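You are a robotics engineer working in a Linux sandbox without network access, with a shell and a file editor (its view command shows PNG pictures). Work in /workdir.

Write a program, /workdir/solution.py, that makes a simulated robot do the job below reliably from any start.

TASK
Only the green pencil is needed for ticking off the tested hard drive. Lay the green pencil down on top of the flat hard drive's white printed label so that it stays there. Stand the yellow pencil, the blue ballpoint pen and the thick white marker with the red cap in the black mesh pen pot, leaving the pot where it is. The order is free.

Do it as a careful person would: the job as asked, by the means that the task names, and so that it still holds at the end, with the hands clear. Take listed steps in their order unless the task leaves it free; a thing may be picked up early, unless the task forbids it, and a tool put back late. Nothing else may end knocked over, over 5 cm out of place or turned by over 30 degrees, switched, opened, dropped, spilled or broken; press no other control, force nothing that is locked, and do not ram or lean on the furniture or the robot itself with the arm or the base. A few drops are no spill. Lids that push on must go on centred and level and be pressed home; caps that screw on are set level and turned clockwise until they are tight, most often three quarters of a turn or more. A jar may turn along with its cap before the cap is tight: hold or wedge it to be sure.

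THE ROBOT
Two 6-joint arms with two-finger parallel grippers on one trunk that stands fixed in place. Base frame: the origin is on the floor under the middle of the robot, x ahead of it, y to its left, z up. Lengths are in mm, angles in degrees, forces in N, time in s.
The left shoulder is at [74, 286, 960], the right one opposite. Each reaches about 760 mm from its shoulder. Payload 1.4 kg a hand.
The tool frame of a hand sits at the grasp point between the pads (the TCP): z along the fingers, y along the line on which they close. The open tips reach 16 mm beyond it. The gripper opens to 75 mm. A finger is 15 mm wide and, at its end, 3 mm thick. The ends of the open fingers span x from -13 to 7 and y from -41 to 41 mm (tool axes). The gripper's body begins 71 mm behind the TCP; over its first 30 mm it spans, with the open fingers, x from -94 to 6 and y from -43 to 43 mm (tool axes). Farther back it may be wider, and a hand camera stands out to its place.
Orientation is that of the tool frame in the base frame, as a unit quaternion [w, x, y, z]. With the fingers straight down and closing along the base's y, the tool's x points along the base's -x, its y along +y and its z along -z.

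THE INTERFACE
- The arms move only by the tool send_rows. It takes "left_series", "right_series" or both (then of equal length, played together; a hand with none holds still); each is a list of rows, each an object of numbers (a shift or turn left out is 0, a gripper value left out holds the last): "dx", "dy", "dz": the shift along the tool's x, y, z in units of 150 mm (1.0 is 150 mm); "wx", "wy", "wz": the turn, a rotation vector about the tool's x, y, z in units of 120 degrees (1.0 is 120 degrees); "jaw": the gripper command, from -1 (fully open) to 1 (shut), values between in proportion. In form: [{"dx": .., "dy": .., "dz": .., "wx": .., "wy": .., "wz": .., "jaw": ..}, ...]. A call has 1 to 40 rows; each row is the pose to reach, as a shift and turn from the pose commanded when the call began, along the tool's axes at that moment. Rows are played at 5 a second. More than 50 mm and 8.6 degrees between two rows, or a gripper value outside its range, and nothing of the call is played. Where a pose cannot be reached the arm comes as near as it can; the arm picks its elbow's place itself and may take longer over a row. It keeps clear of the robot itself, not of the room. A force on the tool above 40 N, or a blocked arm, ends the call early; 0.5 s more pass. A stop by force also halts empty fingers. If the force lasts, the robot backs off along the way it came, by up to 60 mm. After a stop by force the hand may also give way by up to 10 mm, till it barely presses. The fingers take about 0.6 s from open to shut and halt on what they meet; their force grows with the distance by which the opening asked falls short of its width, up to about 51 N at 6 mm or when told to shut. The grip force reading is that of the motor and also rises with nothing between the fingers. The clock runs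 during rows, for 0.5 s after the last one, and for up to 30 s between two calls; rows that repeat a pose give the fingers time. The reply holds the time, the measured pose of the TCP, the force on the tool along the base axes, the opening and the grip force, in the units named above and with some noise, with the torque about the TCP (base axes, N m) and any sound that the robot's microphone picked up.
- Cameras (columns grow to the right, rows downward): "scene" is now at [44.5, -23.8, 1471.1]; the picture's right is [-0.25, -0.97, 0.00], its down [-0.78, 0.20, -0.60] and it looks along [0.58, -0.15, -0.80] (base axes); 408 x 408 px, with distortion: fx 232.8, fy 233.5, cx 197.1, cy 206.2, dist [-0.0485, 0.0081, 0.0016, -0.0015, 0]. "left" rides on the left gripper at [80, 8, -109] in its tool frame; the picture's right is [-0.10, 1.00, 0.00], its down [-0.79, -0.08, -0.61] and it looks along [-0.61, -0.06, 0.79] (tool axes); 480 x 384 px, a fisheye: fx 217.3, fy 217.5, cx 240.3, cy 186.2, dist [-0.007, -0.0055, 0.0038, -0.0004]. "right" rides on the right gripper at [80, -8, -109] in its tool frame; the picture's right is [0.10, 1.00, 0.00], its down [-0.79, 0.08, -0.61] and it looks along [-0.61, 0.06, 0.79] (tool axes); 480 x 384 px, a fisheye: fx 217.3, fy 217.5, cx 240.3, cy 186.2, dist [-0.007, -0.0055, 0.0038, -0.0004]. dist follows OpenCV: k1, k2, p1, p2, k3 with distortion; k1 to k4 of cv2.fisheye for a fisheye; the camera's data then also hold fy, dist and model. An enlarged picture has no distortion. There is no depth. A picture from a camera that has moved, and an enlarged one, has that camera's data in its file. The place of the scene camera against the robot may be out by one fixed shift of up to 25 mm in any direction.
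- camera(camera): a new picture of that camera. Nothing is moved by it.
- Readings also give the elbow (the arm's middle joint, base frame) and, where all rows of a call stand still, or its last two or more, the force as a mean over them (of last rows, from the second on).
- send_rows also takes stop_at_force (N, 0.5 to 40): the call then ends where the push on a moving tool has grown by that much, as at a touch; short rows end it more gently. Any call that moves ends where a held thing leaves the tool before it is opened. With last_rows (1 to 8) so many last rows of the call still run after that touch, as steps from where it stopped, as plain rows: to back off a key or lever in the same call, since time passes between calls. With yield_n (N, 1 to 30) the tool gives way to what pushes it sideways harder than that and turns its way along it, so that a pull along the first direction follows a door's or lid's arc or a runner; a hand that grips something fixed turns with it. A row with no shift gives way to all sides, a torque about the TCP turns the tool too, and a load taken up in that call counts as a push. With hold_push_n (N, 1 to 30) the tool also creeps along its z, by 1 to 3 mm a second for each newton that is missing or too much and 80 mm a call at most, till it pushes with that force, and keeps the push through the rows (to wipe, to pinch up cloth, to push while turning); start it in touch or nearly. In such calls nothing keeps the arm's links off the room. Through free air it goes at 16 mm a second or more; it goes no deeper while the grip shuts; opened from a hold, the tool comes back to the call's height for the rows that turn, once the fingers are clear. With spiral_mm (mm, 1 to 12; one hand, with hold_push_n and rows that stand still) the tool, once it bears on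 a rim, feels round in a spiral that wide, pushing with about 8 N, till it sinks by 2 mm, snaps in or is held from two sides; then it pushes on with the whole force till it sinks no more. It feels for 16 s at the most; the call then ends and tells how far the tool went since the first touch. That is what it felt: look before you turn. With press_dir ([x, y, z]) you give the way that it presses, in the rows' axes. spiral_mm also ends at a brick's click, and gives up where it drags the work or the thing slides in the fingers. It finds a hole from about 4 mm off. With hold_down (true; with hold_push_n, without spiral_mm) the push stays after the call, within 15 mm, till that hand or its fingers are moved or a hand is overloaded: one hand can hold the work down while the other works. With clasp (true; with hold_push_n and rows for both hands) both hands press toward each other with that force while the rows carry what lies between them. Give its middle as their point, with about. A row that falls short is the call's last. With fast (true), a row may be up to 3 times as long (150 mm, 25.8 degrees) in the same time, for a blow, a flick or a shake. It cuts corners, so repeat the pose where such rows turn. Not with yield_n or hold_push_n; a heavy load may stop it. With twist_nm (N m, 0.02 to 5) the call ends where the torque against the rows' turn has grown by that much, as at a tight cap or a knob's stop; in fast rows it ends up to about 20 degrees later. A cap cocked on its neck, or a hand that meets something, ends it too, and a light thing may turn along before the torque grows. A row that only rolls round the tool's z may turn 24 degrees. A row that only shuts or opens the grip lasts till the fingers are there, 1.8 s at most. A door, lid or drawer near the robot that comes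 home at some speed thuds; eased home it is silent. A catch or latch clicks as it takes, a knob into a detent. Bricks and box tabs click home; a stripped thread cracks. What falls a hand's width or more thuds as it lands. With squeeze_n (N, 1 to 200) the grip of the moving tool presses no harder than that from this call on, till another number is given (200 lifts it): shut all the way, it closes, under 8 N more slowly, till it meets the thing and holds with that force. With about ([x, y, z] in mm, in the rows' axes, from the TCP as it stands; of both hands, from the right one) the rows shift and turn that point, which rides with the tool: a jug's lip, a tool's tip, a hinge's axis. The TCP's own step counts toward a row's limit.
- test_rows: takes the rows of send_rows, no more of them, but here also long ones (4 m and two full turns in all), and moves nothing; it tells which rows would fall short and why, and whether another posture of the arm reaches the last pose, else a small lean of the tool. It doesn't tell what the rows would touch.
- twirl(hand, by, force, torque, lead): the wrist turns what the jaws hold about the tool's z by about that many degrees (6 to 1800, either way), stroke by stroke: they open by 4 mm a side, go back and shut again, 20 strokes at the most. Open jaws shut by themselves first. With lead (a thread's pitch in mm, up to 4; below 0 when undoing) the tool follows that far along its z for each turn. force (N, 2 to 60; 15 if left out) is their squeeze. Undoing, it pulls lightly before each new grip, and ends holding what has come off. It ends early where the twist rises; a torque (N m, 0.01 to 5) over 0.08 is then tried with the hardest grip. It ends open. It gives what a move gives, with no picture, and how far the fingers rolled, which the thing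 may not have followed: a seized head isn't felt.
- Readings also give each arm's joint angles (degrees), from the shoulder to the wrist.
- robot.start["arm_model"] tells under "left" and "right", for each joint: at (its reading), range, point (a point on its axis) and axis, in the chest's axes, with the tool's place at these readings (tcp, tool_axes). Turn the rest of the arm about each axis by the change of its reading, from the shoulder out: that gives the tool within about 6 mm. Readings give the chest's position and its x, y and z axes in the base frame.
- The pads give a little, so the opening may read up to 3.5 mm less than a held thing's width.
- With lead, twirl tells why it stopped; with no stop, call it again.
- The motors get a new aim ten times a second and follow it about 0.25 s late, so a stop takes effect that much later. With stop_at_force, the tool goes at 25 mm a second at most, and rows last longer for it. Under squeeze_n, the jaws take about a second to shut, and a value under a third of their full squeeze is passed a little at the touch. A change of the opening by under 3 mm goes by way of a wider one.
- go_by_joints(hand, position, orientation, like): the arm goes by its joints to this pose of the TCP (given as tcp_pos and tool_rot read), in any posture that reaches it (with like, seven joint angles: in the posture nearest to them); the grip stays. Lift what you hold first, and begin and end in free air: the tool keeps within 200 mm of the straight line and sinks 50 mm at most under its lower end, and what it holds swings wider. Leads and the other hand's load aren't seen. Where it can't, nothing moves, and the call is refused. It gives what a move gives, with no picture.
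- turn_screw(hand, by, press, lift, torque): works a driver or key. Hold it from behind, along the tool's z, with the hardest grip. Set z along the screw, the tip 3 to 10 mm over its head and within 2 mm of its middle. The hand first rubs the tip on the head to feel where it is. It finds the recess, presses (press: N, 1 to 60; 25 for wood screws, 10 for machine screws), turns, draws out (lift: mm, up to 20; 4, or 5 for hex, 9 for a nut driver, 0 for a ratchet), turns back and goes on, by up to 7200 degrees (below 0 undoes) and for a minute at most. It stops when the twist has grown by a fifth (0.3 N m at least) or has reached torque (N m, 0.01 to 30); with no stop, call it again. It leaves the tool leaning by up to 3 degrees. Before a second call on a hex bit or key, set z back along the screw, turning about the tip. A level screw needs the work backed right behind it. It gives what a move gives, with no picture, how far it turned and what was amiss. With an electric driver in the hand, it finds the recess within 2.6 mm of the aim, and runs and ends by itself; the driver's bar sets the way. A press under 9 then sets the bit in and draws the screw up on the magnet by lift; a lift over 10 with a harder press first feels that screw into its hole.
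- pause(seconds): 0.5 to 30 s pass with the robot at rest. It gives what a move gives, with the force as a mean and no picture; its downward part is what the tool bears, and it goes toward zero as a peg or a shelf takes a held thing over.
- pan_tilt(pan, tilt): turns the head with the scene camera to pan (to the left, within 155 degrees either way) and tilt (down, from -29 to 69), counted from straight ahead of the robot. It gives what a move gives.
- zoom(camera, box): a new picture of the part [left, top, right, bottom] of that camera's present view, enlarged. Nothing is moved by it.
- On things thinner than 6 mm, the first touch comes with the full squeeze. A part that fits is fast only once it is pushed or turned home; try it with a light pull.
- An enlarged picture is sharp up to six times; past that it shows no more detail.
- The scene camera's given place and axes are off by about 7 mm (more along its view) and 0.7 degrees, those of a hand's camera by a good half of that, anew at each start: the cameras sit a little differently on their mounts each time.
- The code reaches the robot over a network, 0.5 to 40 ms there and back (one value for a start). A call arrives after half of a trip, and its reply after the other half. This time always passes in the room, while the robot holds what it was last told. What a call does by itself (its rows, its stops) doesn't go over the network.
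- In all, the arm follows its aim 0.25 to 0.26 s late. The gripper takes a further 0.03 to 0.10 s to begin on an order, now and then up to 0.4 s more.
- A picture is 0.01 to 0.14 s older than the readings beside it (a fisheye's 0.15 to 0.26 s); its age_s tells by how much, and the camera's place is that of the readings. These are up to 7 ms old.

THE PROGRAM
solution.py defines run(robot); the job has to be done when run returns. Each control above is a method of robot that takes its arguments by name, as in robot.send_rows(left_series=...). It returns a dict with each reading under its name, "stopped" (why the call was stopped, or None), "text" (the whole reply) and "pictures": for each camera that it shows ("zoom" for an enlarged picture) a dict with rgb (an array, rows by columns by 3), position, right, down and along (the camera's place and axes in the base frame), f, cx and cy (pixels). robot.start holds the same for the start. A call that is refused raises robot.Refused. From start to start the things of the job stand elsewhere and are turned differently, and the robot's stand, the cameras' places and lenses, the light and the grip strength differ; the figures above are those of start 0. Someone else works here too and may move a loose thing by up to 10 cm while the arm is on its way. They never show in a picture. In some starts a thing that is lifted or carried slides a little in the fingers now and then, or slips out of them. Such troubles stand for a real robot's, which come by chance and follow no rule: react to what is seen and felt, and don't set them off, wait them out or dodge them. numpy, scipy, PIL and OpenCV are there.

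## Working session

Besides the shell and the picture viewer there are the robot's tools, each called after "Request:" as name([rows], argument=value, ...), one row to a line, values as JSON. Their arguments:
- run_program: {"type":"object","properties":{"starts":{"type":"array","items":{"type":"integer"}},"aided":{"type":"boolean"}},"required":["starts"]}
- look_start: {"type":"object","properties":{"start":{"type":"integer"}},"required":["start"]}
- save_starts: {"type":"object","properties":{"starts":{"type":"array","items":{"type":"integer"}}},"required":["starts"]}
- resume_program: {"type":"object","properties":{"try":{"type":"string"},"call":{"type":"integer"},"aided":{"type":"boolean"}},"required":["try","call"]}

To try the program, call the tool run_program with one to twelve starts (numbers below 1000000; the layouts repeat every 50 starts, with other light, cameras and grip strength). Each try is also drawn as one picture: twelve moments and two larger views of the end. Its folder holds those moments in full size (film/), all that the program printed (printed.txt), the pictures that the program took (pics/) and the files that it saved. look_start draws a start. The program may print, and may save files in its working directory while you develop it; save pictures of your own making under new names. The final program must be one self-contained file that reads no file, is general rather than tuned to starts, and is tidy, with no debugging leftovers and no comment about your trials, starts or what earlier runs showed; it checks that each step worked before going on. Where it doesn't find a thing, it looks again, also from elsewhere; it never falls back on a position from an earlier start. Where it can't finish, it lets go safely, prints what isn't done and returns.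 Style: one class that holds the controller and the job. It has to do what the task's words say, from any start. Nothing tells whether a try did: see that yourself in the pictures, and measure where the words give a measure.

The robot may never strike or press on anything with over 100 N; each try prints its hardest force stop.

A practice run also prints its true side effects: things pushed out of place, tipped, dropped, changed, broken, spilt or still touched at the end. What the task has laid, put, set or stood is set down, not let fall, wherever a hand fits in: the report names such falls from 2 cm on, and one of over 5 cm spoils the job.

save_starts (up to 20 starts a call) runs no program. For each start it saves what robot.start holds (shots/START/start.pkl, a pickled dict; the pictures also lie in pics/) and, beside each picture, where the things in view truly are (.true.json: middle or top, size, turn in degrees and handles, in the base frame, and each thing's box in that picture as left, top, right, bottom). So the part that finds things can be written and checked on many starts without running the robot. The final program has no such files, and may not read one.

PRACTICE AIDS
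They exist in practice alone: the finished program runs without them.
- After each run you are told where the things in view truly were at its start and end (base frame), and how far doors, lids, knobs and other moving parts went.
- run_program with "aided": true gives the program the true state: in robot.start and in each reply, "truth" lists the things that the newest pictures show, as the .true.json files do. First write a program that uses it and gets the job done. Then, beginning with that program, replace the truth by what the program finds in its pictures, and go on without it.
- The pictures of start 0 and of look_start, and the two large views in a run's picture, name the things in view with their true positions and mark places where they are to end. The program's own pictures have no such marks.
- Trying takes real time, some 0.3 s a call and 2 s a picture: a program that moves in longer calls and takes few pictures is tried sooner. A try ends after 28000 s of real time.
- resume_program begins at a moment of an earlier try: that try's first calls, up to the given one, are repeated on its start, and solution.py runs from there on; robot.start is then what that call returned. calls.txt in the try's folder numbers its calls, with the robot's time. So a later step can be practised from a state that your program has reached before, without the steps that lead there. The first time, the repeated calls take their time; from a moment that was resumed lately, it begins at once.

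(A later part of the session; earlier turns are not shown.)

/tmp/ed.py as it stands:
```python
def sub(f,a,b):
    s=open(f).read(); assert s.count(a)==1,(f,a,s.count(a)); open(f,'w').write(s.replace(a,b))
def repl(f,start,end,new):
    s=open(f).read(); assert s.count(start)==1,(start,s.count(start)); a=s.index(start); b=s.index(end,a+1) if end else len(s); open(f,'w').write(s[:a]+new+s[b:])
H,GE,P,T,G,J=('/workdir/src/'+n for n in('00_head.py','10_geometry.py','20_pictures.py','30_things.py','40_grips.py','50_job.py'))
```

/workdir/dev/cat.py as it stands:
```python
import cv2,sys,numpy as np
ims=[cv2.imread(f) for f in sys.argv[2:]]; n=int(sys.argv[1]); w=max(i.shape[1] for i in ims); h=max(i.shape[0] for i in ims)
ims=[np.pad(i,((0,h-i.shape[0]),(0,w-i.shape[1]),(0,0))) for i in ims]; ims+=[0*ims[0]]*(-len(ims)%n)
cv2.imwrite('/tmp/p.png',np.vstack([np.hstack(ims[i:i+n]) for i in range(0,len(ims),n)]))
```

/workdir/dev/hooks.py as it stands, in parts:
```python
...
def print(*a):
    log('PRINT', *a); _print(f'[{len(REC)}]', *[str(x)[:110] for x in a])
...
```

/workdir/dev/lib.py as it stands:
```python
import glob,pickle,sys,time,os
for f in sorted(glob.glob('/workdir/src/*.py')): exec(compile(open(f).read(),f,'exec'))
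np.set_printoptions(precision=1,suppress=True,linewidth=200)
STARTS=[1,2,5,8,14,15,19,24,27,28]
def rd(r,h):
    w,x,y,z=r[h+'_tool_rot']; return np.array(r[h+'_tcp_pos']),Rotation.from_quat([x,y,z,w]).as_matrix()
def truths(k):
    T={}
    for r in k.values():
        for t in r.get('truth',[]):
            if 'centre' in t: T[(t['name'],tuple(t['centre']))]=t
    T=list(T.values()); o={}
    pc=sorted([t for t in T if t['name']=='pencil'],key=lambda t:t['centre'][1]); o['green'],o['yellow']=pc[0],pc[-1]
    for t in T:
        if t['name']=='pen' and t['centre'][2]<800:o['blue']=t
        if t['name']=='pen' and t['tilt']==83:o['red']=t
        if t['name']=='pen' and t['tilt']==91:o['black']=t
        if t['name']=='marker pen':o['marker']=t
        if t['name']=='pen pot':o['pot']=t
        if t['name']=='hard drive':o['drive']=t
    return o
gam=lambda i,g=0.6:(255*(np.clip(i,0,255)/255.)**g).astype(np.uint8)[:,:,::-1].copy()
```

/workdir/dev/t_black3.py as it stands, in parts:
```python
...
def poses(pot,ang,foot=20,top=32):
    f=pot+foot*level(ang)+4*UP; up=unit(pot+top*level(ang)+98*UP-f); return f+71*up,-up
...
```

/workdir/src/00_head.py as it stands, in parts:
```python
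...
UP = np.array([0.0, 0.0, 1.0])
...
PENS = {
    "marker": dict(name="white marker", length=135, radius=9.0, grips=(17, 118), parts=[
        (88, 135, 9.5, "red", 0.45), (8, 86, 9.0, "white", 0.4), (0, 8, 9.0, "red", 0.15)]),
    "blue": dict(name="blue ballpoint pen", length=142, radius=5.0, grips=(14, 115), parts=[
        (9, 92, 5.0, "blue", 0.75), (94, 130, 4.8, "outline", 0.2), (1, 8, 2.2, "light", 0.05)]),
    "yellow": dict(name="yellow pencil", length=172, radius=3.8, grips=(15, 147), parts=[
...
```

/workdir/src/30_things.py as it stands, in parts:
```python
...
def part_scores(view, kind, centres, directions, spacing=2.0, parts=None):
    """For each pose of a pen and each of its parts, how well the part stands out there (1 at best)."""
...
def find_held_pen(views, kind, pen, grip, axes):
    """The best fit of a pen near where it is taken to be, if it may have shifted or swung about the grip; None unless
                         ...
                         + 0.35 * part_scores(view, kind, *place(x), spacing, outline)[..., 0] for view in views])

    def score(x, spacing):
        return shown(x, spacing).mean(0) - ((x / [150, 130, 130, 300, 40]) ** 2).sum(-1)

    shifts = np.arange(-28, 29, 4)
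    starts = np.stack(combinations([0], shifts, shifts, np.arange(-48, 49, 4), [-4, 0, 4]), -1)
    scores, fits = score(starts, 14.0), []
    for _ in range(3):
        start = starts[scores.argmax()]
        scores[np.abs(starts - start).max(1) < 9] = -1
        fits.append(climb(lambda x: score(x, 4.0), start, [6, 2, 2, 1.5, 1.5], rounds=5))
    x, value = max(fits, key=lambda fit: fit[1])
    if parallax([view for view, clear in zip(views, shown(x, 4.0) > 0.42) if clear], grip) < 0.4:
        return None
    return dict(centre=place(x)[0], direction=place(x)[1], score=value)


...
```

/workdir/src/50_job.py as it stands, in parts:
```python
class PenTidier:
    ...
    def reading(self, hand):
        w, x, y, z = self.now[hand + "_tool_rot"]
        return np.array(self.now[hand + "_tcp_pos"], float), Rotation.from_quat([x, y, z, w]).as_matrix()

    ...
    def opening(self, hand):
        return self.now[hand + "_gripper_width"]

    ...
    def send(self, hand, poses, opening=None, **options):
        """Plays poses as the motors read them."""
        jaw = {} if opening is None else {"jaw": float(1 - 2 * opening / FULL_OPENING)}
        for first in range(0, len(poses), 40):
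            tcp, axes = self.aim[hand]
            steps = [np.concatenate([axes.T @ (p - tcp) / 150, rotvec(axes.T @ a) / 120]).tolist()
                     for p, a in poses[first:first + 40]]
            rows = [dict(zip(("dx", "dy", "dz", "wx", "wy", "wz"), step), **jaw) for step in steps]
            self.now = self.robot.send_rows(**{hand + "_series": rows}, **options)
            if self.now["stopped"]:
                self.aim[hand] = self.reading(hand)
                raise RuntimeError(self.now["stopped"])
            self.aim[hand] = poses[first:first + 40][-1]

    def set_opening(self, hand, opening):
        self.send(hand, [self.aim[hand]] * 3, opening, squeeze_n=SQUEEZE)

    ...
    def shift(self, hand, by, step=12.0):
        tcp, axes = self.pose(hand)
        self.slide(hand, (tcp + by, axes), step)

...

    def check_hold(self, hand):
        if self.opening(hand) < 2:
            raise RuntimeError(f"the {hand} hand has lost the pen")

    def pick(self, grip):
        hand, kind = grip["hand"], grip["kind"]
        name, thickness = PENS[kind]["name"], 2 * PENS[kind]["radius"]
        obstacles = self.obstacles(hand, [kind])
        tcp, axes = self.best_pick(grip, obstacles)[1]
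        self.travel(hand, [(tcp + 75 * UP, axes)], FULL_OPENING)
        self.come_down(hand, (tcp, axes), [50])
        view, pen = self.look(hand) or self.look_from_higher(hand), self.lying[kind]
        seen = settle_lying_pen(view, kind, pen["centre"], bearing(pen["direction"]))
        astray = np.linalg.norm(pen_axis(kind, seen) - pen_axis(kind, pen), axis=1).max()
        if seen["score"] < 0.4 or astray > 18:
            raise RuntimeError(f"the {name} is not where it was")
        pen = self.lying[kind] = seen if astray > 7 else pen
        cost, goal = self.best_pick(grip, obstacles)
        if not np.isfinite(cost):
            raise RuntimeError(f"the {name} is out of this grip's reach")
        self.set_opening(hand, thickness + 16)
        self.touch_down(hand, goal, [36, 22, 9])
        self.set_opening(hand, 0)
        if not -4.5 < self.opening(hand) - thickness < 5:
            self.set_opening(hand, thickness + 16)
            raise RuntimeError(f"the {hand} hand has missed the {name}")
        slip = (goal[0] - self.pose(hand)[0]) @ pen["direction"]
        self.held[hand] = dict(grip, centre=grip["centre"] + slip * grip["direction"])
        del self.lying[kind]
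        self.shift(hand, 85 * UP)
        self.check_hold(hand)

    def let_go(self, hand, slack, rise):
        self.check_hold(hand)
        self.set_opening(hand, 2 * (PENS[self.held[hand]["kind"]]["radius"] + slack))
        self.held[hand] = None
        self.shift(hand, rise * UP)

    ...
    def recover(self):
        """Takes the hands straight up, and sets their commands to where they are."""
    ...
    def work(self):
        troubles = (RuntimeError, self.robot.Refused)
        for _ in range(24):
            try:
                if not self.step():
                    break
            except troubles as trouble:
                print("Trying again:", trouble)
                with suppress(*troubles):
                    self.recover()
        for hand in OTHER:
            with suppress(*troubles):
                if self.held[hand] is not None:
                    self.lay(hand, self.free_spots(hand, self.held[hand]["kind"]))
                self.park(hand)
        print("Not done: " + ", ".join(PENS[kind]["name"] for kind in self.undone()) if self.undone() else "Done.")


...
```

```bash
cd /workdir && for s in 17 28; do echo "=== $s"; grep -v "  look\|mount" runs/015_start$s/log.txt | cut -c1-210; done
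```

```text
=== 17
[16] survey lift 3 pot [548.2 129.7 760. ] label 0.94 {'blue': 0.76, 'marker': 0.94, 'yellow': 0.62, 'green': 0.86} 6s
[23] standing red 0.86 19@-148>32@-154 8deg ; black 0.35 20@20>31@20 7deg 
[25] PLAN blue right 1 pitch 20.0  3s
[28]   seen blue 0.92 [2.6 0.2 0. ] 0.5
[40] touch [-1.2  1.3 -2.5] [ 0.3 -0.1 -0.2] F [-0.4, -1.5, 3.1] lag 8.6
[41] grip 10.1 25.2
[42]   insertion cost 0.1 gap 12 az 61 tilt 70 rise 160
[51] held blue 0.60 [0.54, 0.59, 0.54] shift [-8.5  0.2 10.5] 1.4deg 
[51]   insertion cost 1.2 gap 12 az 61 tilt 70 rise 160
[69] touch [2.8 2.  1.6] [ 0.1 -1.   0.1] F [-0.5, 0.3, 2.0] lag 9.3
[69]   release blue 7@6>25@-22 11deg 
[85] survey lift 3 pot [548.2 129.7 760. ] label 0.94 {'marker': 0.94, 'yellow': 0.65, 'green': 0.86} 4s
[92] standing black 0.35 20@20>31@20 7deg ; red 0.86 19@-148>32@-154 8deg ; blue 0.60 35@79>29@-91 34deg 
[94] PLAN marker left 1 pitch 0.0  3s
[97]   seen marker 0.92 [0.  1.2 0. ] -2.0
[108] touch [0.6 0.  0.3] [ 0.1 -0.2 -0.3] F [-1.2, -0.3, 3.1] lag 8.4
[109] grip 16.1 24.4
[110]   insertion cost 0.0 gap 10 az -76 tilt 91 rise 160
[111] STOP stopped in row 14 (left hand): the held thing left the tool; the commanded pose is now the measured one
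[111] PRINT Trying again: stopped in row 14 (left hand): the held thing left the tool; the commanded pose is now the measured one
[112] grip 0.3 0.1
[129] survey lift 3 pot [548.2 129.7 760. ] label 0.94 {'marker': 0.94, 'yellow': 0.65, 'green': 0.86} 4s
[136] standing black 0.35 20@20>31@20 7deg ; red 0.84 19@-148>32@-154 8deg ; blue 0.60 35@79>29@-91 34deg 
[138] PLAN marker left 1 pitch 0.0  3s
[141]   seen marker 0.91 [0.1 1.5 0. ] 0.8
[157] touch [4.7 1.  1.4] [ 0.4 -1.8 -0.2] F [1.9, -0.1, 3.1] lag 9.6
[158] grip 16.1 23.5
[159]   insertion cost 0.1 gap 10 az -76 tilt 91 rise 160
[169] VIEW REJECTED [ 323.3 -119.2 1004.5] [ -9.  -15.4   0. ]
[172] held marker 0.41 [0.61, 0.61, -0.09] shift [-6.3 -3.4 -1.6] 1.3deg 
[172]   insertion cost 1.1 gap 10 az -76 tilt 92 rise 160
[192] touch [ 1.3  0.1 -3.9] [-0.1 -1.  -0.2] F [-3.0, -0.2, 2.4] lag 2.7
[192]   release marker 17@129>20@133 2deg 
[208] survey lift 3 pot [548.2 129.7 760. ] label 0.94 {'yellow': 0.65, 'green': 0.86} 4s
[215] standing black 0.35 20@20>31@20 7deg ; red 0.86 19@-148>32@-154 8deg ; blue 0.50 35@79>29@-91 34deg ; marker 0.62 16@137>18@138 1deg 
[217] PLAN yellow left 1 pitch 0.0  3s
[220]   seen yellow 0.71 [ 1.5 -1.4  0. ] -0.3
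[231] touch [ 0.7 -1.1 -0.3] [-0.2 -0.1  0.1] F [-4.1, 2.6, 2.8] lag 9.6
[232] grip 6.6 24.4
[233]   insertion cost 0.0 gap 13 az -46 tilt 84 rise 160
[242] VIEW REJECTED [ 496.1 -298.2  997.7] [4.4 7.9 0. ]
[245] held yellow 0.71 [0.75, 0.8, 0.64] shift [-5.8 -1.1  1.1] 1.6deg 
[245]   insertion cost 0.7 gap 12 az -46 tilt 84 rise 160
[265] touch [ 0.5  0.2 -4.9] [-0.3 -1.   0.3] F [0.1, -0.8, -0.8] lag 5.7
[265]   release yellow 21@-37>29@-40 5deg 
[281] survey lift 3 pot [548.2 129.7 760. ] label 0.94 {'green': 0.86} 4s
[288] standing black 0.35 20@20>31@20 7deg ; red 0.85 19@-148>32@-154 8deg ; blue 0.48 35@83>32@-90 35deg ; marker 0.59 16@137>18@138 1deg ; yellow 0.66 19@-30>34@-39 9deg 
[290] PLAN green right 1 pitch -38.0  0s
[293]   seen green 0.92 [3.5 1.7 0. ] -0.4
[304] touch [ 1.8  0.2 -0.8] [-0.2 -0.1 -0. ] F [-0.5, -1.5, 3.6] lag 7.0
[305] grip 5.9 47.7
[309]   seen label 0.14 [-1.3 -1.3  0. ] 0.46
[321] touch [ 1.8  1.6 -0.4] [ 0.3 -0.3 -0. ] F [-0.5, -0.4, 1.5] lag 11.8
[336] survey lift 3 pot [548.2 129.7 760. ] label 0.71 {'green': 0.85} 4s
[336] PRINT Done.
=== 28
[16] survey lift -9 pot [630.4 126.4 760. ] label 0.96 {'blue': 0.71, 'marker': 0.93, 'yellow': 0.58, 'green': 0.86} 6s
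[23] standing red 0.97 20@-39>30@-36 7deg ; black 0.33 16@144>33@144 10deg 
[25] PLAN blue right -1 pitch -30.0 restage 6s
[28]   seen blue 0.91 [ 2.1 -0.3  0. ] 0.1
[38] touch [-2.  -0.6  0.4] [-0.2  0.7  0.3] F [-2.6, -1.1, 2.2] lag 8.8
[39] grip 10.8 23.7
[56] touch [1.4 3.4 2.8] [ 0.9 -0.4  0.2] F [1.0, 1.3, 2.8] lag 12.0
[71] survey lift -9 pot [630.4 126.4 760. ] label 0.96 {'blue': 0.77, 'marker': 0.93, 'yellow': 0.58, 'green': 0.86} 4s
[71] PLAN blue left 1 pitch 0.0  4s
[74]   seen blue 0.88 [ 0.4 -1.1  0. ] 0.3
[86] touch [ 0.3 -0.6 -1.7] [0.1 0.1 0.2] F [0.8, 0.7, 3.4] lag 10.1
[87] grip 10.8 23.3
[88]   insertion cost 0.0 gap 11 az -70 tilt 88 rise 160
[97] held blue 0.78 [0.67, 0.88, 0.82] shift [ 0.7 -1.8 -1.7] 1.5deg 
[97]   insertion cost 0.4 gap 11 az -71 tilt 88 rise 160
[114] touch [-0.7 -0.9  0.3] [ 0.2  0.2 -0.2] F [-2.1, -0.7, 2.7] lag 5.3
[114]   release blue 2@5>25@11 14deg 
[130] survey lift -9 pot [630.4 126.4 760. ] label 0.96 {'marker': 0.93, 'yellow': 0.57, 'green': 0.87} 3s
[137] standing black 0.33 16@144>33@144 10deg ; red 0.96 20@-39>30@-36 7deg ; blue 0.61 1@-90>30@-7 18deg 
[139] PLAN marker left 1 pitch -20.0 restage 4s
[142]   seen marker 0.85 [ 4.8 -2.8  0. ] -0.5
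[153] touch [ 0.9  0.2 -1.5] [ 0.  -0.2  0. ] F [-5.6, -0.9, 4.2] lag 11.4
[154] grip 19.5 21.6
[170] touch [ 1.7 -0.8 -1.5] [-0.1  0.1 -0. ] F [2.1, 1.1, 2.4] lag 8.8
[185] survey lift -9 pot [630.4 126.4 760. ] label 0.96 {'marker': 0.91, 'yellow': 0.57, 'green': 0.87} 4s
[185] PLAN marker left -1 pitch 10.0  2s
[188]   seen marker 0.92 [-1.5 -2.4  0. ] 0.8
[199] touch [-0.2  0.2 -0.6] [ 0.2 -0.2 -0.1] F [0.4, -0.9, 2.6] lag 10.2
[200] grip 17.1 22.4
[201]   insertion cost 0.4 gap 12 az 44 tilt 81 rise 160
[213] held marker 0.52 [0.41, 0.71, 0.29] shift [ 2.1  1.7 -0.4] 2.0deg 
[213]   insertion cost 0.6 gap 13 az 44 tilt 80 rise 160
[232] touch [ 2.6  0.1 -1.7] [-0.2 -0.7  0.2] F [0.5, -2.1, 2.7] lag 9.0
[232]   release marker 18@-108>20@-113 2deg 
[248] survey lift -9 pot [630.4 126.4 760. ] label 0.96 {'yellow': 0.58, 'green': 0.87} 4s
[255] standing black 0.33 16@144>33@144 10deg ; red 0.80 20@-39>30@-36 7deg ; blue 0.51 1@-90>30@-7 18deg ; marker 0.61 22@-109>21@-104 1deg 
[257] PLAN yellow right -1 pitch -10.0 restage 4s
[260]   seen yellow 0.94 [1.5 0.5 0. ] -0.1
[270] touch [-1.8 -0.1  0.6] [0.1 0.3 0. ] F [3.1, 2.6, 1.8] lag 7.6
[271] grip 6.2 32.2
[272] PRINT Trying again: the right hand has lost the pen
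[273] STOP stopped in row 2 (right hand): the held thing left the tool; the commanded pose is now the measured one
[286] survey lift -9 pot [630.4 126.4 760. ] label 0.96 {'green': 0.87} 4s
[299] touch [1.1 0.1 0.4] [-0.2  0.2 -0. ] F [-0.1, -0.4, 2.1] lag 1.3
[299] PRINT Trying again: the right hand has lost the pen
[302] grip 0.9 0.1
[317] survey lift -9 pot [630.4 126.4 760. ] label 0.96 {'yellow': 0.78, 'green': 0.87} 4s
[324] standing black 0.33 16@144>33@144 10deg ; red 0.78 20@-39>30@-36 7deg ; blue 0.52 1@-90>30@-7 18deg ; marker 0.61 22@-109>21@-104 1deg 
[326] PLAN yellow left -1 pitch -10.0  1s
[329]   seen yellow 0.64 [2.6 2.7 0. ] 0.0
[344] touch [ 5.4 -2.7  1.8] [-0.7 -1.2  0.2] F [0.2, -0.4, 3.6] lag 9.7
[345] grip 5.9 25.7
[346]   insertion cost 4.7 gap 10 az -51 tilt 100 rise 160
[355] held yellow 0.61 [0.6, 0.61, 0.56] shift [ 3.9 -5.5 -6. ] 0.2deg 
[355]   insertion cost 5.0 gap 11 az -51 tilt 100 rise 160
[374] touch [ 1.1  0.5 -1.2] [ 0.  -0.8 -0. ] F [-0.9, -0.1, 0.3] lag 3.7
[374]   release yellow 21@32>29@35 5deg 
[390] survey lift -9 pot [630.4 126.4 760. ] label 0.96 {'green': 0.87} 4s
[397] standing black 0.33 16@144>33@144 10deg ; red 0.82 20@-39>30@-36 7deg ; blue 0.55 1@-90>30@-7 18deg ; marker 0.66 22@-109>21@-104 1deg ; yellow 0.59 21@30>32@37 7deg 
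[399] PLAN green right 1 pitch -38.0  0s
[402]   seen green 0.90 [ 5.3 -0.8  0. ] 0.3
[412] touch [ 0.1 -0.9  1.1] [-0.3  0.  -0.2] F [-0.5, -0.5, 5.2] lag 7.2
[413] grip 5.9 24.9
[417]   seen label 0.16 [-0.3 -0.8  0. ] 0.49
[428] touch [2.3 0.9 1.9] [ 0.2 -0.5  0.1] F [-0.1, 0.0, 0.7] lag 10.6
[443] survey lift -9 pot [630.4 126.4 760. ] label 0.71 {'green': 0.85} 4s
[443] PRINT Done.
```

View /workdir/runs/015_start15/film.png

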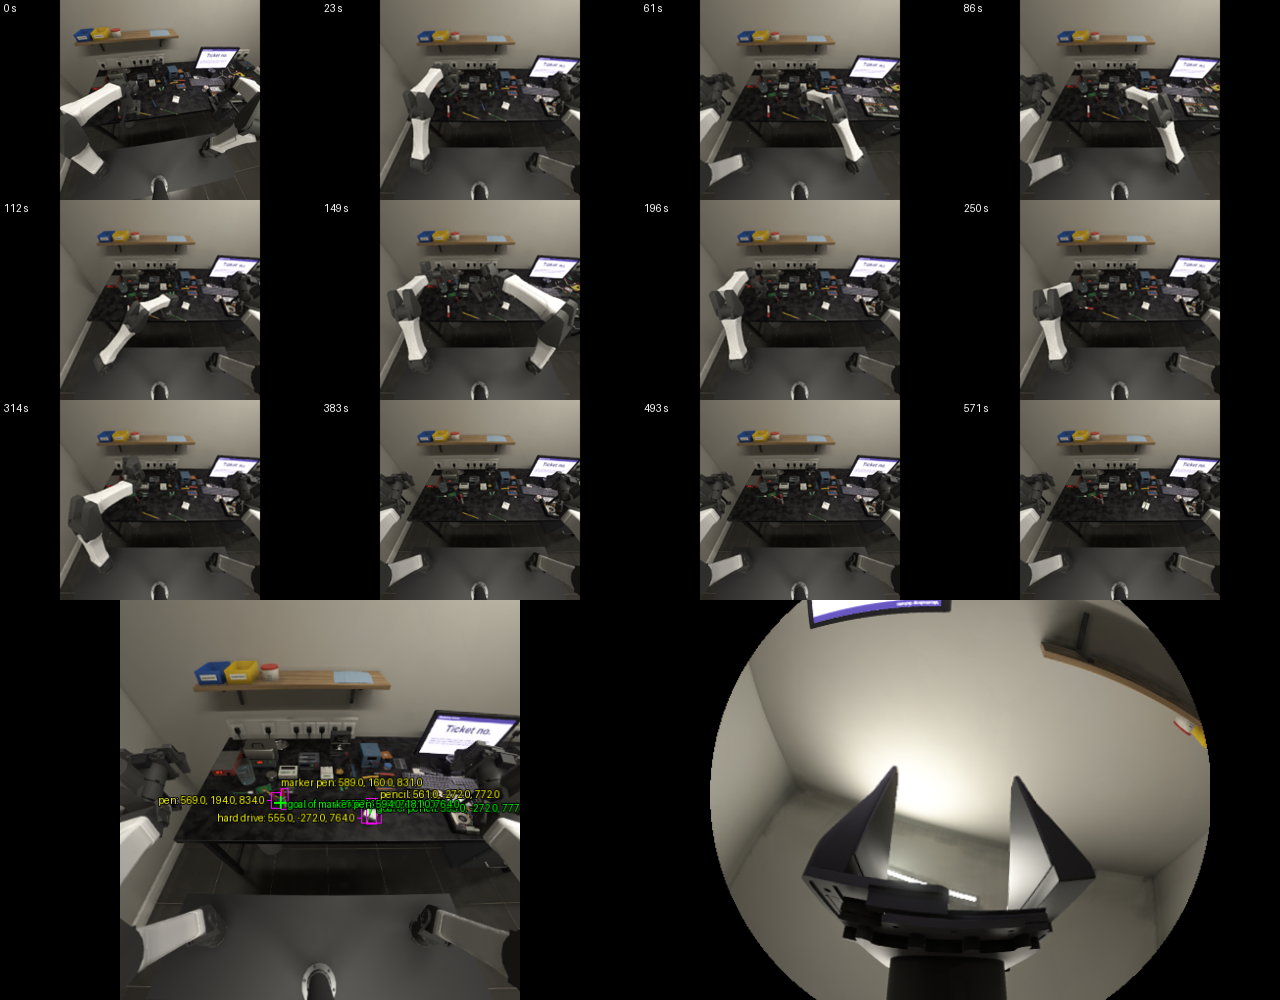

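```bash
cd /workdir && grep  "standing\|release\|held\|insertion\|PLAN\|REJ" runs/015_start15/log.txt | cut -c1-230; python - <<'EOF'
import pickle
for s,rng in((28,list(range(269,275))+list(range(298,305))),(17,range(108,114))):
    st,R=pickle.load(open(f'/workdir/runs/015_start{s}/rec.pkl','rb'))
    for i in rng:
        n,kw,r=R[i]
        h='left' if 'left_series' in kw or kw.get('hand')=='left' else 'right'
        print(s,i+1,n,h,len(kw.get(h+'_series',[])),r.get('t'),r.get(h+'_tcp_pos'),r.get(h+'_gripper_width'),r.get(h+'_grip_force'),r.get('stopped'),[l for l in r.get('text','').split('\n') if 'sound' in l.lower() or 'thud' in l])
EOF
```

```text
[23] standing red 0.85 18@162>31@150 9deg ; black 0.36 24@-30>31@-30 4deg 
[25] PLAN blue right -1 pitch -20.0 restage 6s
[68] PLAN blue left 1 pitch 10.0  3s
[89]   insertion cost 0.0 gap 15 az -72 tilt 81 rise 160
[98] held blue 0.79 [0.73, 0.87, 0.84] shift [ 5.4 -5.   5. ] 4.9deg 
[98]   insertion cost 0.7 gap 14 az -73 tilt 77 rise 160
[118]   release blue 5@6>28@22 14deg 
[141] standing black 0.36 24@-30>31@-30 4deg ; red 0.85 18@162>31@150 9deg ; blue 0.62 7@12>31@91 18deg 
[143] PLAN marker left 1 pitch 0.0 restage 5s
[194] PLAN marker left -1 pitch 0.0  3s
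[210]   insertion cost 0.5 gap 13 az 38 tilt 91 rise 160
[222]   insertion cost 4.0 gap 12 az 44 tilt 91 rise 160
[233] held marker 0.49 [0.33, 0.32, 0.58] shift [-2.6 11.9 -1.2] 3.8deg 
[233]   insertion cost 1.6 gap 13 az 38 tilt 90 rise 160
[253]   release marker 21@-106>23@-109 1deg 
[276] standing black 0.36 24@-30>31@-30 4deg ; red 0.82 18@162>31@150 9deg ; blue 0.51 7@12>31@91 18deg ; marker 0.62 29@-106>21@-104 5deg 
[278] PLAN yellow left 1 pitch 0.0  2s
[298]   insertion cost 0.0 gap 16 az -70 tilt 91 rise 160
[307] held yellow 0.68 [0.78, 0.73, 0.67] shift [ 3.8  0.9 -3.3] 3.6deg 
[307]   insertion cost 0.5 gap 19 az -70 tilt 90 rise 160
[327]   release yellow 22@27>30@29 5deg 
[350] standing black 0.36 24@-30>31@-30 4deg ; red 0.80 18@162>31@150 9deg ; blue 0.47 34@-69>31@121 35deg ; marker 0.65 26@-114>23@-109 3deg ; yellow 0.42 36@-27>32@96 32deg 
[352] PLAN green right 1 pitch -10.0  0s
28 270 send_rows right 2 405.4 [490.2, -24.3, 779.8] 23.6 0.1 None []
28 271 send_rows right 3 407.3 [491.1, -23.9, 779.9] 6.2 32.2 None []
28 272 send_rows right 9 409.6 [488.3, -27.1, 849.6] 0.9 0.1 None []
28 273 send_rows left 2 410.6 [470.6, 447.7, 1167.5] 75.0 0.0 stopped in row 2 (right hand): the held thing left the tool; the commanded pose is now the measured one []
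28 274 send_rows right 30 417.4 [474.7, -448.7, 1163.7] 0.9 0.0 None []
28 275 pan_tilt right 0 418.4 [474.7, -448.8, 1163.5] 0.9 0.0 None []
28 299 send_rows right 2 440.4 [501.9, -109.9, 778.8] 0.9 0.1 None []
28 300 send_rows left 2 441.3 [470.6, 447.9, 1167.5] 75.0 0.2 None []
28 301 go_by_joints left 0 442.0 [470.7, 447.5, 1167.5] 75.0 0.1 None []
28 302 send_rows right 3 443.1 [501.9, -109.9, 778.8] 0.9 0.1 None []
28 303 send_rows right 8 445.2 [497.6, -111.8, 843.8] 0.9 0.0 None []
28 304 go_by_joints right 0 446.0 [497.6, -111.7, 842.9] 0.9 0.1 None []
28 305 send_rows right 24 451.3 [472.9, -449.2, 1167.7] 74.7 0.1 None []
17 109 send_rows left 3 180.2 [485.8, 332.1, 774.0] 16.1 24.4 None []
17 110 send_rows left 9 182.5 [477.8, 330.8, 841.4] 16.1 24.5 None []
17 111 send_rows left 40 186.9 [597.9, 302.3, 901.1] 0.3 0.0 stopped in row 14 (left hand): the held thing left the tool; the commanded pose is now the measured one []
17 112 send_rows left 3 188.0 [597.9, 302.3, 901.1] 0.3 0.1 None []
17 113 send_rows left 2 189.0 [597.9, 302.3, 901.1] 0.3 0.1 None []
17 114 go_by_joints left 0 189.7 [597.9, 301.9, 901.1] 0.3 0.0 None []
```

```bash
cd /workdir && python - <<'EOF'
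exec(open('/tmp/ed.py').read())
sub(J,'''            if self.now["stopped"]:
                self.aim[hand] = self.reading(hand)
                raise RuntimeError(self.now["stopped"])
            self.aim[hand] = poses[first:first + 40][-1]
''','''            self.aim[hand] = self.reading(hand) if self.now["stopped"] else poses[first:first + 40][-1]
            self.check_grips()
            if self.now["stopped"]:
                raise RuntimeError(self.now["stopped"])

    def check_grips(self):
        for hand, grip in self.held.items():
            if grip is not None and self.opening(hand) < 2:
                self.held[hand], self.pot_checked = None, False
                raise RuntimeError(f"the {hand} hand has lost the {PENS[grip['kind']]['name']}")
''')
sub(J,'''    def check_hold(self, hand):
        if self.opening(hand) < 2:
            raise RuntimeError(f"the {hand} hand has lost the pen")

''','')
sub(J,'''        self.shift(hand, 85 * UP)
        self.check_hold(hand)
''','''        self.shift(hand, 85 * UP)
''')
sub(J,'''        self.check_hold(hand)
        self.set_opening(hand, 2 *''','''        self.set_opening(hand, 2 *''')
sub(J,'''        self.check_hold(hand)
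        point =''','''        point =''')
sub(J,'''                self.set_opening(hand, 0)
                if self.opening(hand) < 2:
                    self.held[hand], self.pot_checked = None, False
''','''                self.set_opening(hand, 0)
''')
sub(J,'''                with suppress(*troubles):
                    self.recover()
''','''                for _ in range(3):
                    with suppress(*troubles):
                        self.recover()
                        break
''')
EOF
grep -n "check_hold" src/*.py; for d in runs/015_*; do echo "$d: $(grep -c 'VIEW REJ' $d/log.txt) rej; $(grep 'FAILED\|NOT SEEN\|HOOK\|SOUND' $d/log.txt | cut -c1-70 | tr '\n' ';')"; done; cat dev/releases.py; ls runs/015_start15/*.jpg
```

```text
runs/015_start10: 0 rej; 
runs/015_start15: 0 rej; [222] HELD NOT SEEN marker 3;
runs/015_start16: 0 rej; 
runs/015_start17: 2 rej; 
runs/015_start19: 0 rej; 
runs/015_start20: 1 rej; 
runs/015_start22: 0 rej; 
runs/015_start25: 0 rej; 
runs/015_start26: 0 rej; 
runs/015_start27: 0 rej; [170] HELD NOT SEEN marker 3;
runs/015_start28: 0 rej; 
runs/015_start29: 0 rej; [106] HELD NOT SEEN blue 3;
import sys,glob,re
for f in sorted(sum([glob.glob(f'/workdir/runs/{a}*/log.txt') for a in sys.argv[1:]],[])):
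    L=open(f).read().split('\n'); prev=''
    for i,l in enumerate(L):
        if '] standing' in l and not prev: prev=l
        if ' release ' in l:
            k=l.split()[2]; nxt=next((x for x in L[i:] if '] standing' in x),'')
            parts=dict((p.split()[0],' '.join(p.split()[1:4])) for p in nxt.split('standing ')[-1].split('; ') if p)
            print(f.split('/')[-2],' '.join(l.split()[2:]),'=>',parts.get(k),'| red',parts.get('red'))
runs/015_start15/dbg_023_pot.jpg
runs/015_start15/dbg_028_look.jpg
runs/015_start15/dbg_043_look.jpg
runs/015_start15/dbg_071_look.jpg
runs/015_start15/dbg_098_held.jpg
runs/015_start15/dbg_141_pot.jpg
runs/015_start15/dbg_146_look.jpg
runs/015_start15/dbg_167_look.jpg
runs/015_start15/dbg_197_look.jpg
runs/015_start15/dbg_222_unseen.jpg
runs/015_start15/dbg_233_held.jpg
runs/015_start15/dbg_276_pot.jpg
runs/015_start15/dbg_281_look.jpg
runs/015_start15/dbg_307_held.jpg
runs/015_start15/dbg_350_pot.jpg
runs/015_start15/dbg_355_look.jpg
runs/015_start15/dbg_370_look.jpg
```

```bash
cd /workdir && for d in runs/015_*; do echo "== $d"; grep "release\|held \|standing" $d/log.txt | sed -E 's/\[[0-9]+\] +//; s/black [^;]*; //; s/ \[[^]]*\] shift/ sh/' | cut -c1-170 | awk '/^standing/{last=$0; next} {print} END{print last}' | paste -sd'|' | sed 's/ *| */|/g'; done
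```

```text
== runs/015_start10
held blue 0.60 sh [ 7.9 -4.5 -6.4] 2.9deg|release blue 3@7>26@1 14deg|held marker 0.64 sh [ 4.6 -2.2 -5.8] 0.2deg|release marker 20@150>22@151 2deg|held yellow 0.73 sh [-3.1 -6.1 -7.7] 2.4deg|release yellow 18@-49>29@-52 7deg|standing red 0.91 21@51>32@53 7deg ; blue 0.39 4@90>29@14 17deg ; marker 0.66 22@155>21@162 2deg ; yellow 0.73 17@-36>32@-48 9deg 
== runs/015_start15
held blue 0.79 sh [ 5.4 -5.   5. ] 4.9deg|release blue 5@6>28@22 14deg|held marker 0.49 sh [-2.6 11.9 -1.2] 3.8deg|release marker 21@-106>23@-109 1deg|held yellow 0.68 sh [ 3.8  0.9 -3.3] 3.6deg|release yellow 22@27>30@29 5deg|standing red 0.80 18@162>31@150 9deg ; blue 0.47 34@-69>31@121 35deg ; marker 0.65 26@-114>23@-109 3deg ; yellow 0.42 36@-27>32@96 32deg 
== runs/015_start16
held blue 0.66 sh [-8.9  5.7  1.2] 2.7deg|release blue 4@-111>27@-103 14deg|held marker 0.63 sh [-1.3  5.7 -3.2] 0.8deg|release marker 16@121>19@123 2deg|held yellow 0.75 sh [-5.5 -1.4 -0.4] 0.6deg|release yellow 22@-29>29@-33 4deg|standing red 0.73 17@35>31@29 9deg ; blue 0.59 4@-111>27@-103 14deg ; marker 0.58 17@124>15@131 2deg ; yellow 0.69 22@-33>32@-37 6deg 
== runs/015_start17
held blue 0.60 sh [-8.5  0.2 10.5] 1.4deg|release blue 7@6>25@-22 11deg|STOP stopped in row 14 (left hand): the held thing left the tool; the commanded pose is now the measured one|PRINT Trying again: stopped in row 14 (left hand): the held thing left the tool; the commanded pose is now the measured one|held marker 0.41 sh [-6.3 -3.4 -1.6] 1.3deg|release marker 17@129>20@133 2deg|held yellow 0.71 sh [-5.8 -1.1  1.1] 1.6deg|release yellow 21@-37>29@-40 5deg|standing red 0.85 19@-148>32@-154 8deg ; blue 0.48 35@83>32@-90 35deg ; marker 0.59 16@137>18@138 1deg ; yellow 0.66 19@-30>34@-39 9deg 
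== runs/015_start19
held blue 0.70 sh [9.6 2.5 1. ] 0.9deg|release blue 5@8>25@-54 14deg|held marker 0.61 sh [-0.2 -4.9 -4.5] 1.8deg|release marker 17@149>20@151 2deg|held yellow 0.63 sh [-3.6 -7.3 -2.8] 2.0deg|release yellow 23@3>30@8 5deg|standing red 0.75 22@76>32@58 8deg ; blue 0.45 3@-29>31@-69 17deg ; marker 0.61 21@167>18@147 5deg ; yellow 0.46 26@9>30@34 8deg 
== runs/015_start20
held blue 0.62 sh [  4.7 -20.3 -17.2] 2.4deg|release blue 4@-64>27@-55 14deg|held marker 0.65 sh [-6.7  3.3  4.5] 2.1deg|release marker 18@160>21@160 2deg|held yellow 0.52 sh [ 14.1  18.  -15.4] 0.8deg|held yellow 0.51 sh [-0.1  0.3  0. ] 0.8deg|release yellow 20@13>28@12 5deg|standing red 0.76 20@76>32@67 8deg ; blue 0.62 4@-26>29@-59 15deg ; marker 0.57 24@-170>21@173 4deg ; yellow 0.40 19@4>33@8 8deg 
== runs/015_start22
held blue 0.70 sh [-2.6 -1.9 -4.1] 3.7deg|release blue 3@65>25@105 14deg|held marker 0.56 sh [ 0.2 -1.4 -7.5] 4.5deg|release marker 18@-102>20@-103 1deg|held yellow 0.72 sh [-5.4 -6.7 -1.8] 3.8deg|release yellow 17@50>26@48 6deg|standing red 0.57 19@-16>31@-9 8deg ; blue 0.67 2@68>28@108 16deg ; marker 0.55 24@-116>23@-111 1deg ; yellow 0.60 12@45>31@57 12deg 
== runs/015_start25
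held blue 0.64 sh [  8.6 -24.8 -10.6] 5.9deg|release blue 6@34>27@25 13deg|held marker 0.62 sh [-13.5  -3.3   7. ] 2.2deg|release marker 19@164>22@166 2deg|held yellow 0.71 sh [-3.9 -4.4  0.9] 1.6deg|release yellow 23@-42>31@-44 5deg|standing red 0.68 17@-111>32@-104 9deg ; blue 0.53 10@14>31@24 13deg ; marker 0.70 22@162>21@169 2deg ; yellow 0.74 21@-46>34@-47 8deg 
== runs/015_start26
held blue 0.61 sh [  9.2 -17.2  -4.6] 2.0deg|release blue 2@-51>25@-78 14deg|held marker 0.67 sh [-23.8  -6.7   0.7] 2.5deg|held marker 0.67 sh [ 0.5 -1.7  2.3] 0.4deg|release marker 19@151>21@152 2deg|held yellow 0.63 sh [  2.4  -4.2 -12.3] 2.4deg|release yellow 21@-13>29@-16 5deg|standing red 0.84 23@-128>32@-131 5deg ; blue 0.41 3@-53>32@-80 18deg ; marker 0.57 23@156>19@143 4deg ; yellow 0.74 18@-10>32@-7 9deg 
== runs/015_start27
held blue 0.65 sh [ 16.3 -15.2   0.4] 3.7deg|release blue 4@19>27@29 14deg|held marker 0.59 sh [17.  15.2 -5.4] 1.1deg|held marker 0.61 sh [0.4 2.9 0.8] 1.1deg|release marker 19@-103>22@-107 2deg|held yellow 0.69 sh [ 30.9 -35.7  -0.5] 28.5deg|held yellow 0.69 sh [-16.4  -1.2  -2.1] 3.9deg|release yellow 18@104>27@106 6deg|standing red 0.80 19@172>31@165 8deg ; blue 0.68 5@31>30@56 15deg ; marker 0.64 25@-105>21@-100 3deg ; yellow 0.59 7@103>32@113 15deg 
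== runs/015_start28
held blue 0.78 sh [ 0.7 -1.8 -1.7] 1.5deg|release blue 2@5>25@11 14deg|held marker 0.52 sh [ 2.1  1.7 -0.4] 2.0deg|release marker 18@-108>20@-113 2deg|STOP stopped in row 2 (right hand): the held thing left the tool; the commanded pose is now the measured one|held yellow 0.61 sh [ 3.9 -5.5 -6. ] 0.2deg|release yellow 21@32>29@35 5deg|standing red 0.82 20@-39>30@-36 7deg ; blue 0.55 1@-90>30@-7 18deg ; marker 0.66 22@-109>21@-104 1deg ; yellow 0.59 21@30>32@37 7deg 
== runs/015_start29
held blue 0.54 sh [15.1 13.7 -9.9] 1.9deg|held blue 0.63 sh [0.5 0.5 1.5] 1.3deg|release blue 5@10>27@17 13deg|held marker 0.62 sh [ 1.  -2.5 -8.1] 2.3deg|release marker 16@171>19@169 2deg|held yellow 0.78 sh [-3.5 -5.5 -5. ] 0.9deg|release yellow 17@-51>29@-56 7deg|standing red 0.78 24@-114>32@-116 5deg ; blue 0.39 9@10>32@33 14deg ; marker 0.61 15@180>15@170 2deg ; yellow 0.78 17@-45>33@-56 10deg 
```

```bash
cd /workdir && python dev/cat.py 1 runs/015_start15/dbg_222_unseen.jpg runs/015_start27/dbg_170_unseen.jpg runs/015_start29/dbg_106_unseen.jpg; ls -la /tmp/p.png
```

```text
-rw-r--r-- 1 agent agent 2149854 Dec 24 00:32 /tmp/p.png
```

View /tmp/p.png

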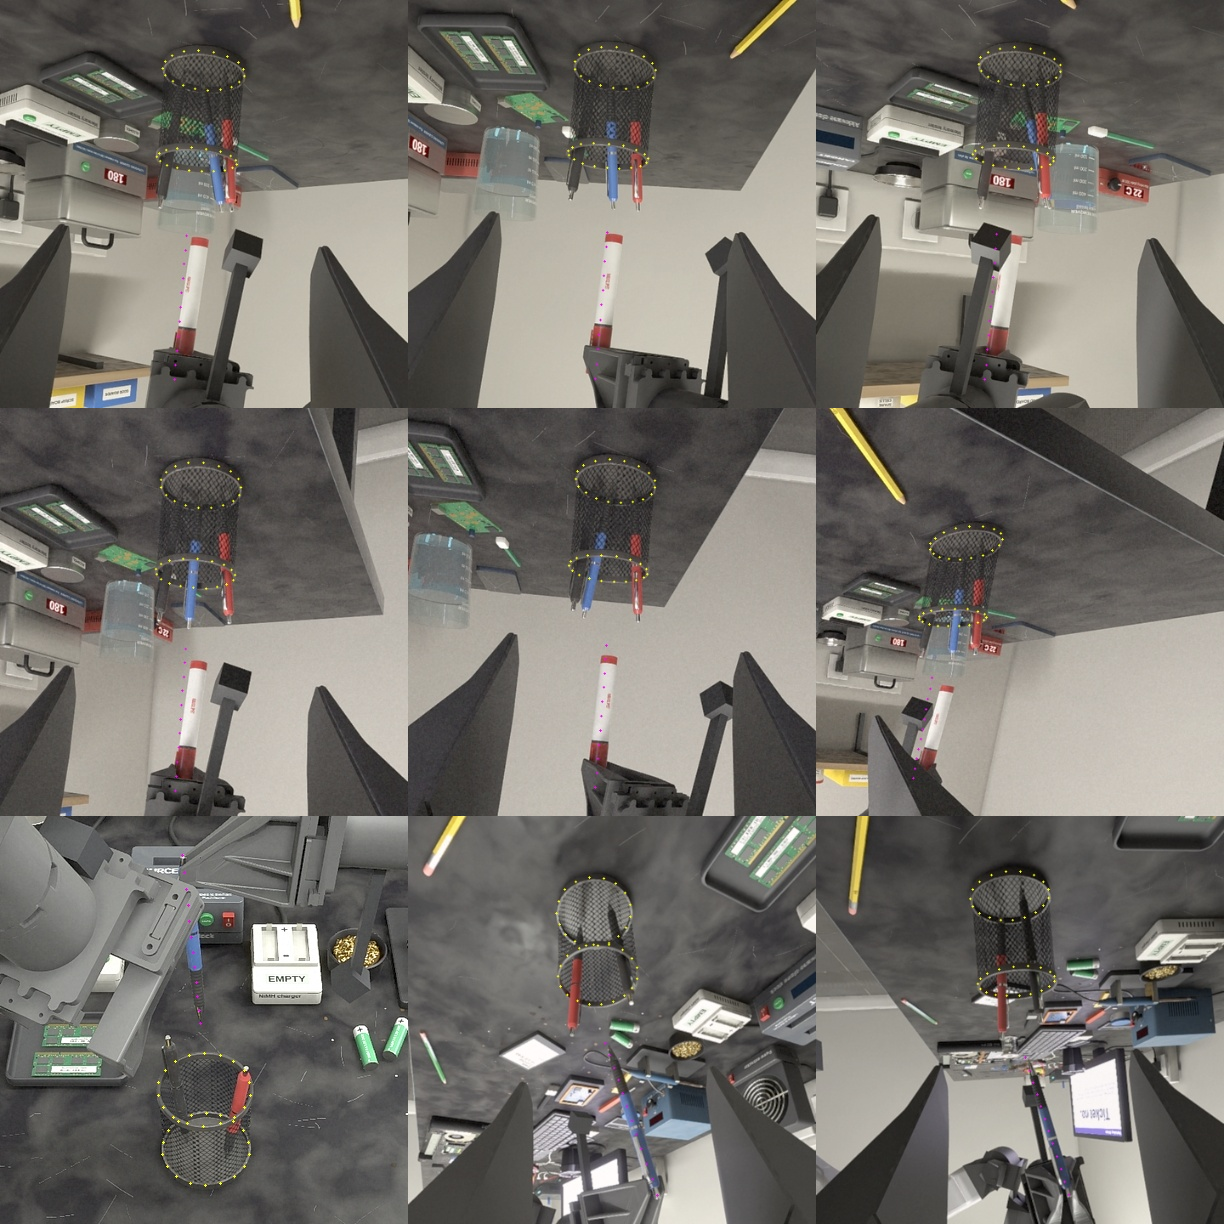

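```bash
cd /workdir && (timeout 570 python dev/mk_viewset.py 015_start15 015_start27 015_start29 015_start17 > /tmp/a.txt 2>&1 & timeout 570 python dev/mk_viewset.py 015_start20 015_start25 015_start26 015_start28 > /tmp/b.txt 2>&1; wait); cat /tmp/a.txt /tmp/b.txt
```

```text
015_start15 397 397 14
015_start27 363 363 15
015_start29 354 354 14
015_start17 336 336 13
015_start20 395 395 14
015_start25 331 331 12
015_start26 397 397 14
015_start28 443 443 15
```

```bash
cd /workdir && cat > dev/t_shown.py <<'EOF'
exec(open('dev/lib.py').read())
_par=parallax
kinds=sys.argv[2].split(',')
for f in sorted(glob.glob(f'dev/sets/{sys.argv[1]}*.pkl')):
    for e in pickle.load(open(f,'rb')):
        if e['what']!='held' or e['kind'] not in kinds: continue
        k=e['kind']; parallax=lambda *a:1
        r=find_held_pen(e['views'],k,e['pen'],e['grip'],e['axes']); parallax=_par
        ol=[(12,PENS[k]['length']-16,PENS[k]['radius'],'outline',1.)]
        print(e['run'],e['i'],k,'seen' if e['res'] else 'UNSEEN',r['centre']-e['pen']['centre'],' | '.join(' '.join(f'{x:.2f}' for x in np.r_[part_scores(v,k,r['centre'],r['direction'],4.),part_scores(v,k,r['centre'],r['direction'],4.,ol)]) for v in e['views']),flush=True)
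        for v in e['views']: v.pop('colours',None)
EOF
timeout 570 python dev/t_shown.py 01 marker
```

```text
014_start1 163 marker seen [ 12.1   6.4 -14. ] 0.47 0.33 0.93 0.67 | 0.55 0.36 0.97 0.69
014_start12 161 marker seen [ 10.9   9.5 -11.6] 0.97 0.01 -0.08 0.61 | 0.97 0.60 0.00 0.77
014_start13 164 marker seen [-8.8  8.1  0.2] 0.89 0.52 0.39 0.65 | 0.89 0.30 0.96 0.65 | 0.88 -0.26 0.91 0.57
014_start3 120 marker seen [-3.4 -0.5 -8.4] 0.34 0.95 0.75 0.64 | 0.75 0.55 0.85 0.88 | 0.72 -0.02 0.87 0.79
014_start4 126 marker seen [-19.3   1.7  21.8] 0.86 0.60 0.68 0.60 | 0.99 0.18 1.00 0.85 | 1.00 0.30 0.72 0.63
014_start4 227 marker seen [-23.1   5.2  12.9] 0.53 0.95 0.49 0.78 | 0.90 0.15 0.85 0.87 | 0.91 0.31 0.94 0.81
014_start5 123 marker seen [-5.7  5.8  8.2] 0.79 0.41 0.50 0.49 | 0.96 0.00 0.77 0.76 | 0.98 0.72 0.63 0.71
014_start50 174 marker seen [ 10.6  -7.9 -15.1] 0.91 -0.00 0.53 0.65 | 0.97 -0.07 0.97 0.71 | 0.89 -0.16 0.42 0.56
014_start6 181 marker seen [  0.    0.3 -11.8] 0.95 0.05 0.00 0.66 | -0.03 -0.02 0.00 0.00 | 0.93 0.21 0.00 0.66 | 0.98 -0.16 0.01 0.73
014_start68 219 marker seen [-12.8   3.8   1.4] 1.00 0.56 0.00 0.67 | 0.99 -0.14 0.15 0.67 | 0.93 0.44 0.00 0.80
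014_start8 118 marker seen [ 4.   0.3 -8.3] 0.96 -0.12 0.01 0.70 | 0.91 0.07 0.00 0.65 | 0.84 -0.14 0.19 0.33 | 0.99 0.19 0.00 0.54
014_start9 121 marker seen [-15.4  -9.3   2.3] 0.52 0.05 0.43 0.27 | 0.89 0.75 0.92 0.58 | 0.94 0.37 0.95 0.71
015_start15 222 marker UNSEEN [-1.8 11.2 -1.8] 0.48 0.15 0.98 0.78 | 0.40 -0.02 1.00 0.51 | 0.50 0.63 0.67 0.64
015_start15 233 marker seen [-2.6 11.9 -1.2] 0.45 -0.00 0.98 0.75 | 0.41 -0.00 1.00 0.60 | 0.47 0.59 0.98 0.60
015_start17 172 marker seen [-6.3 -3.4 -1.6] 0.85 0.50 0.45 0.47 | 0.97 0.21 0.78 0.80 | 0.08 -0.27 0.00 0.01
015_start20 220 marker seen [-6.7  3.3  4.5] 0.39 0.92 0.52 0.70 | 0.71 0.44 0.86 0.91 | 0.56 0.49 0.95 0.63
015_start25 170 marker seen [-13.5  -3.3   7. ] 0.94 0.28 0.44 0.45 | 0.98 0.05 0.95 0.81 | 0.96 0.37 0.52 0.73
015_start26 209 marker seen [-23.8  -6.7   0.7] 0.52 0.95 0.59 0.80 | 0.92 0.60 0.85 0.77 | 0.89 0.08 0.57 0.73
015_start26 218 marker seen [ 0.5 -1.7  2.3] 0.49 0.90 0.18 0.77 | 0.95 0.28 0.90 0.84 | 0.99 -0.00 1.00 0.68
015_start27 170 marker UNSEEN [-0.7 19.2  5.2] 0.63 0.05 0.90 0.73 | 0.44 -0.00 0.99 0.45 | 0.53 0.59 0.96 0.74
015_start27 179 marker seen [17.  15.2 -5.4] 0.38 0.86 0.58 0.62 | 0.84 -0.02 0.82 0.69 | 0.69 0.48 0.94 0.81
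015_start27 188 marker seen [0.4 2.9 0.8] 0.39 0.88 0.15 0.56 | 0.88 0.00 1.00 0.71 | 0.67 0.35 1.00 0.83
015_start28 213 marker seen [ 2.1  1.7 -0.4] 0.47 0.18 1.00 0.62 | 0.63 0.76 0.98 0.68 | 0.37 -0.01 0.98 0.45
015_start29 184 marker seen [ 1.  -2.5 -8.1] 0.29 0.85 0.35 0.61 | 0.70 0.79 0.87 0.71 | 0.91 0.00 0.93 0.66
```

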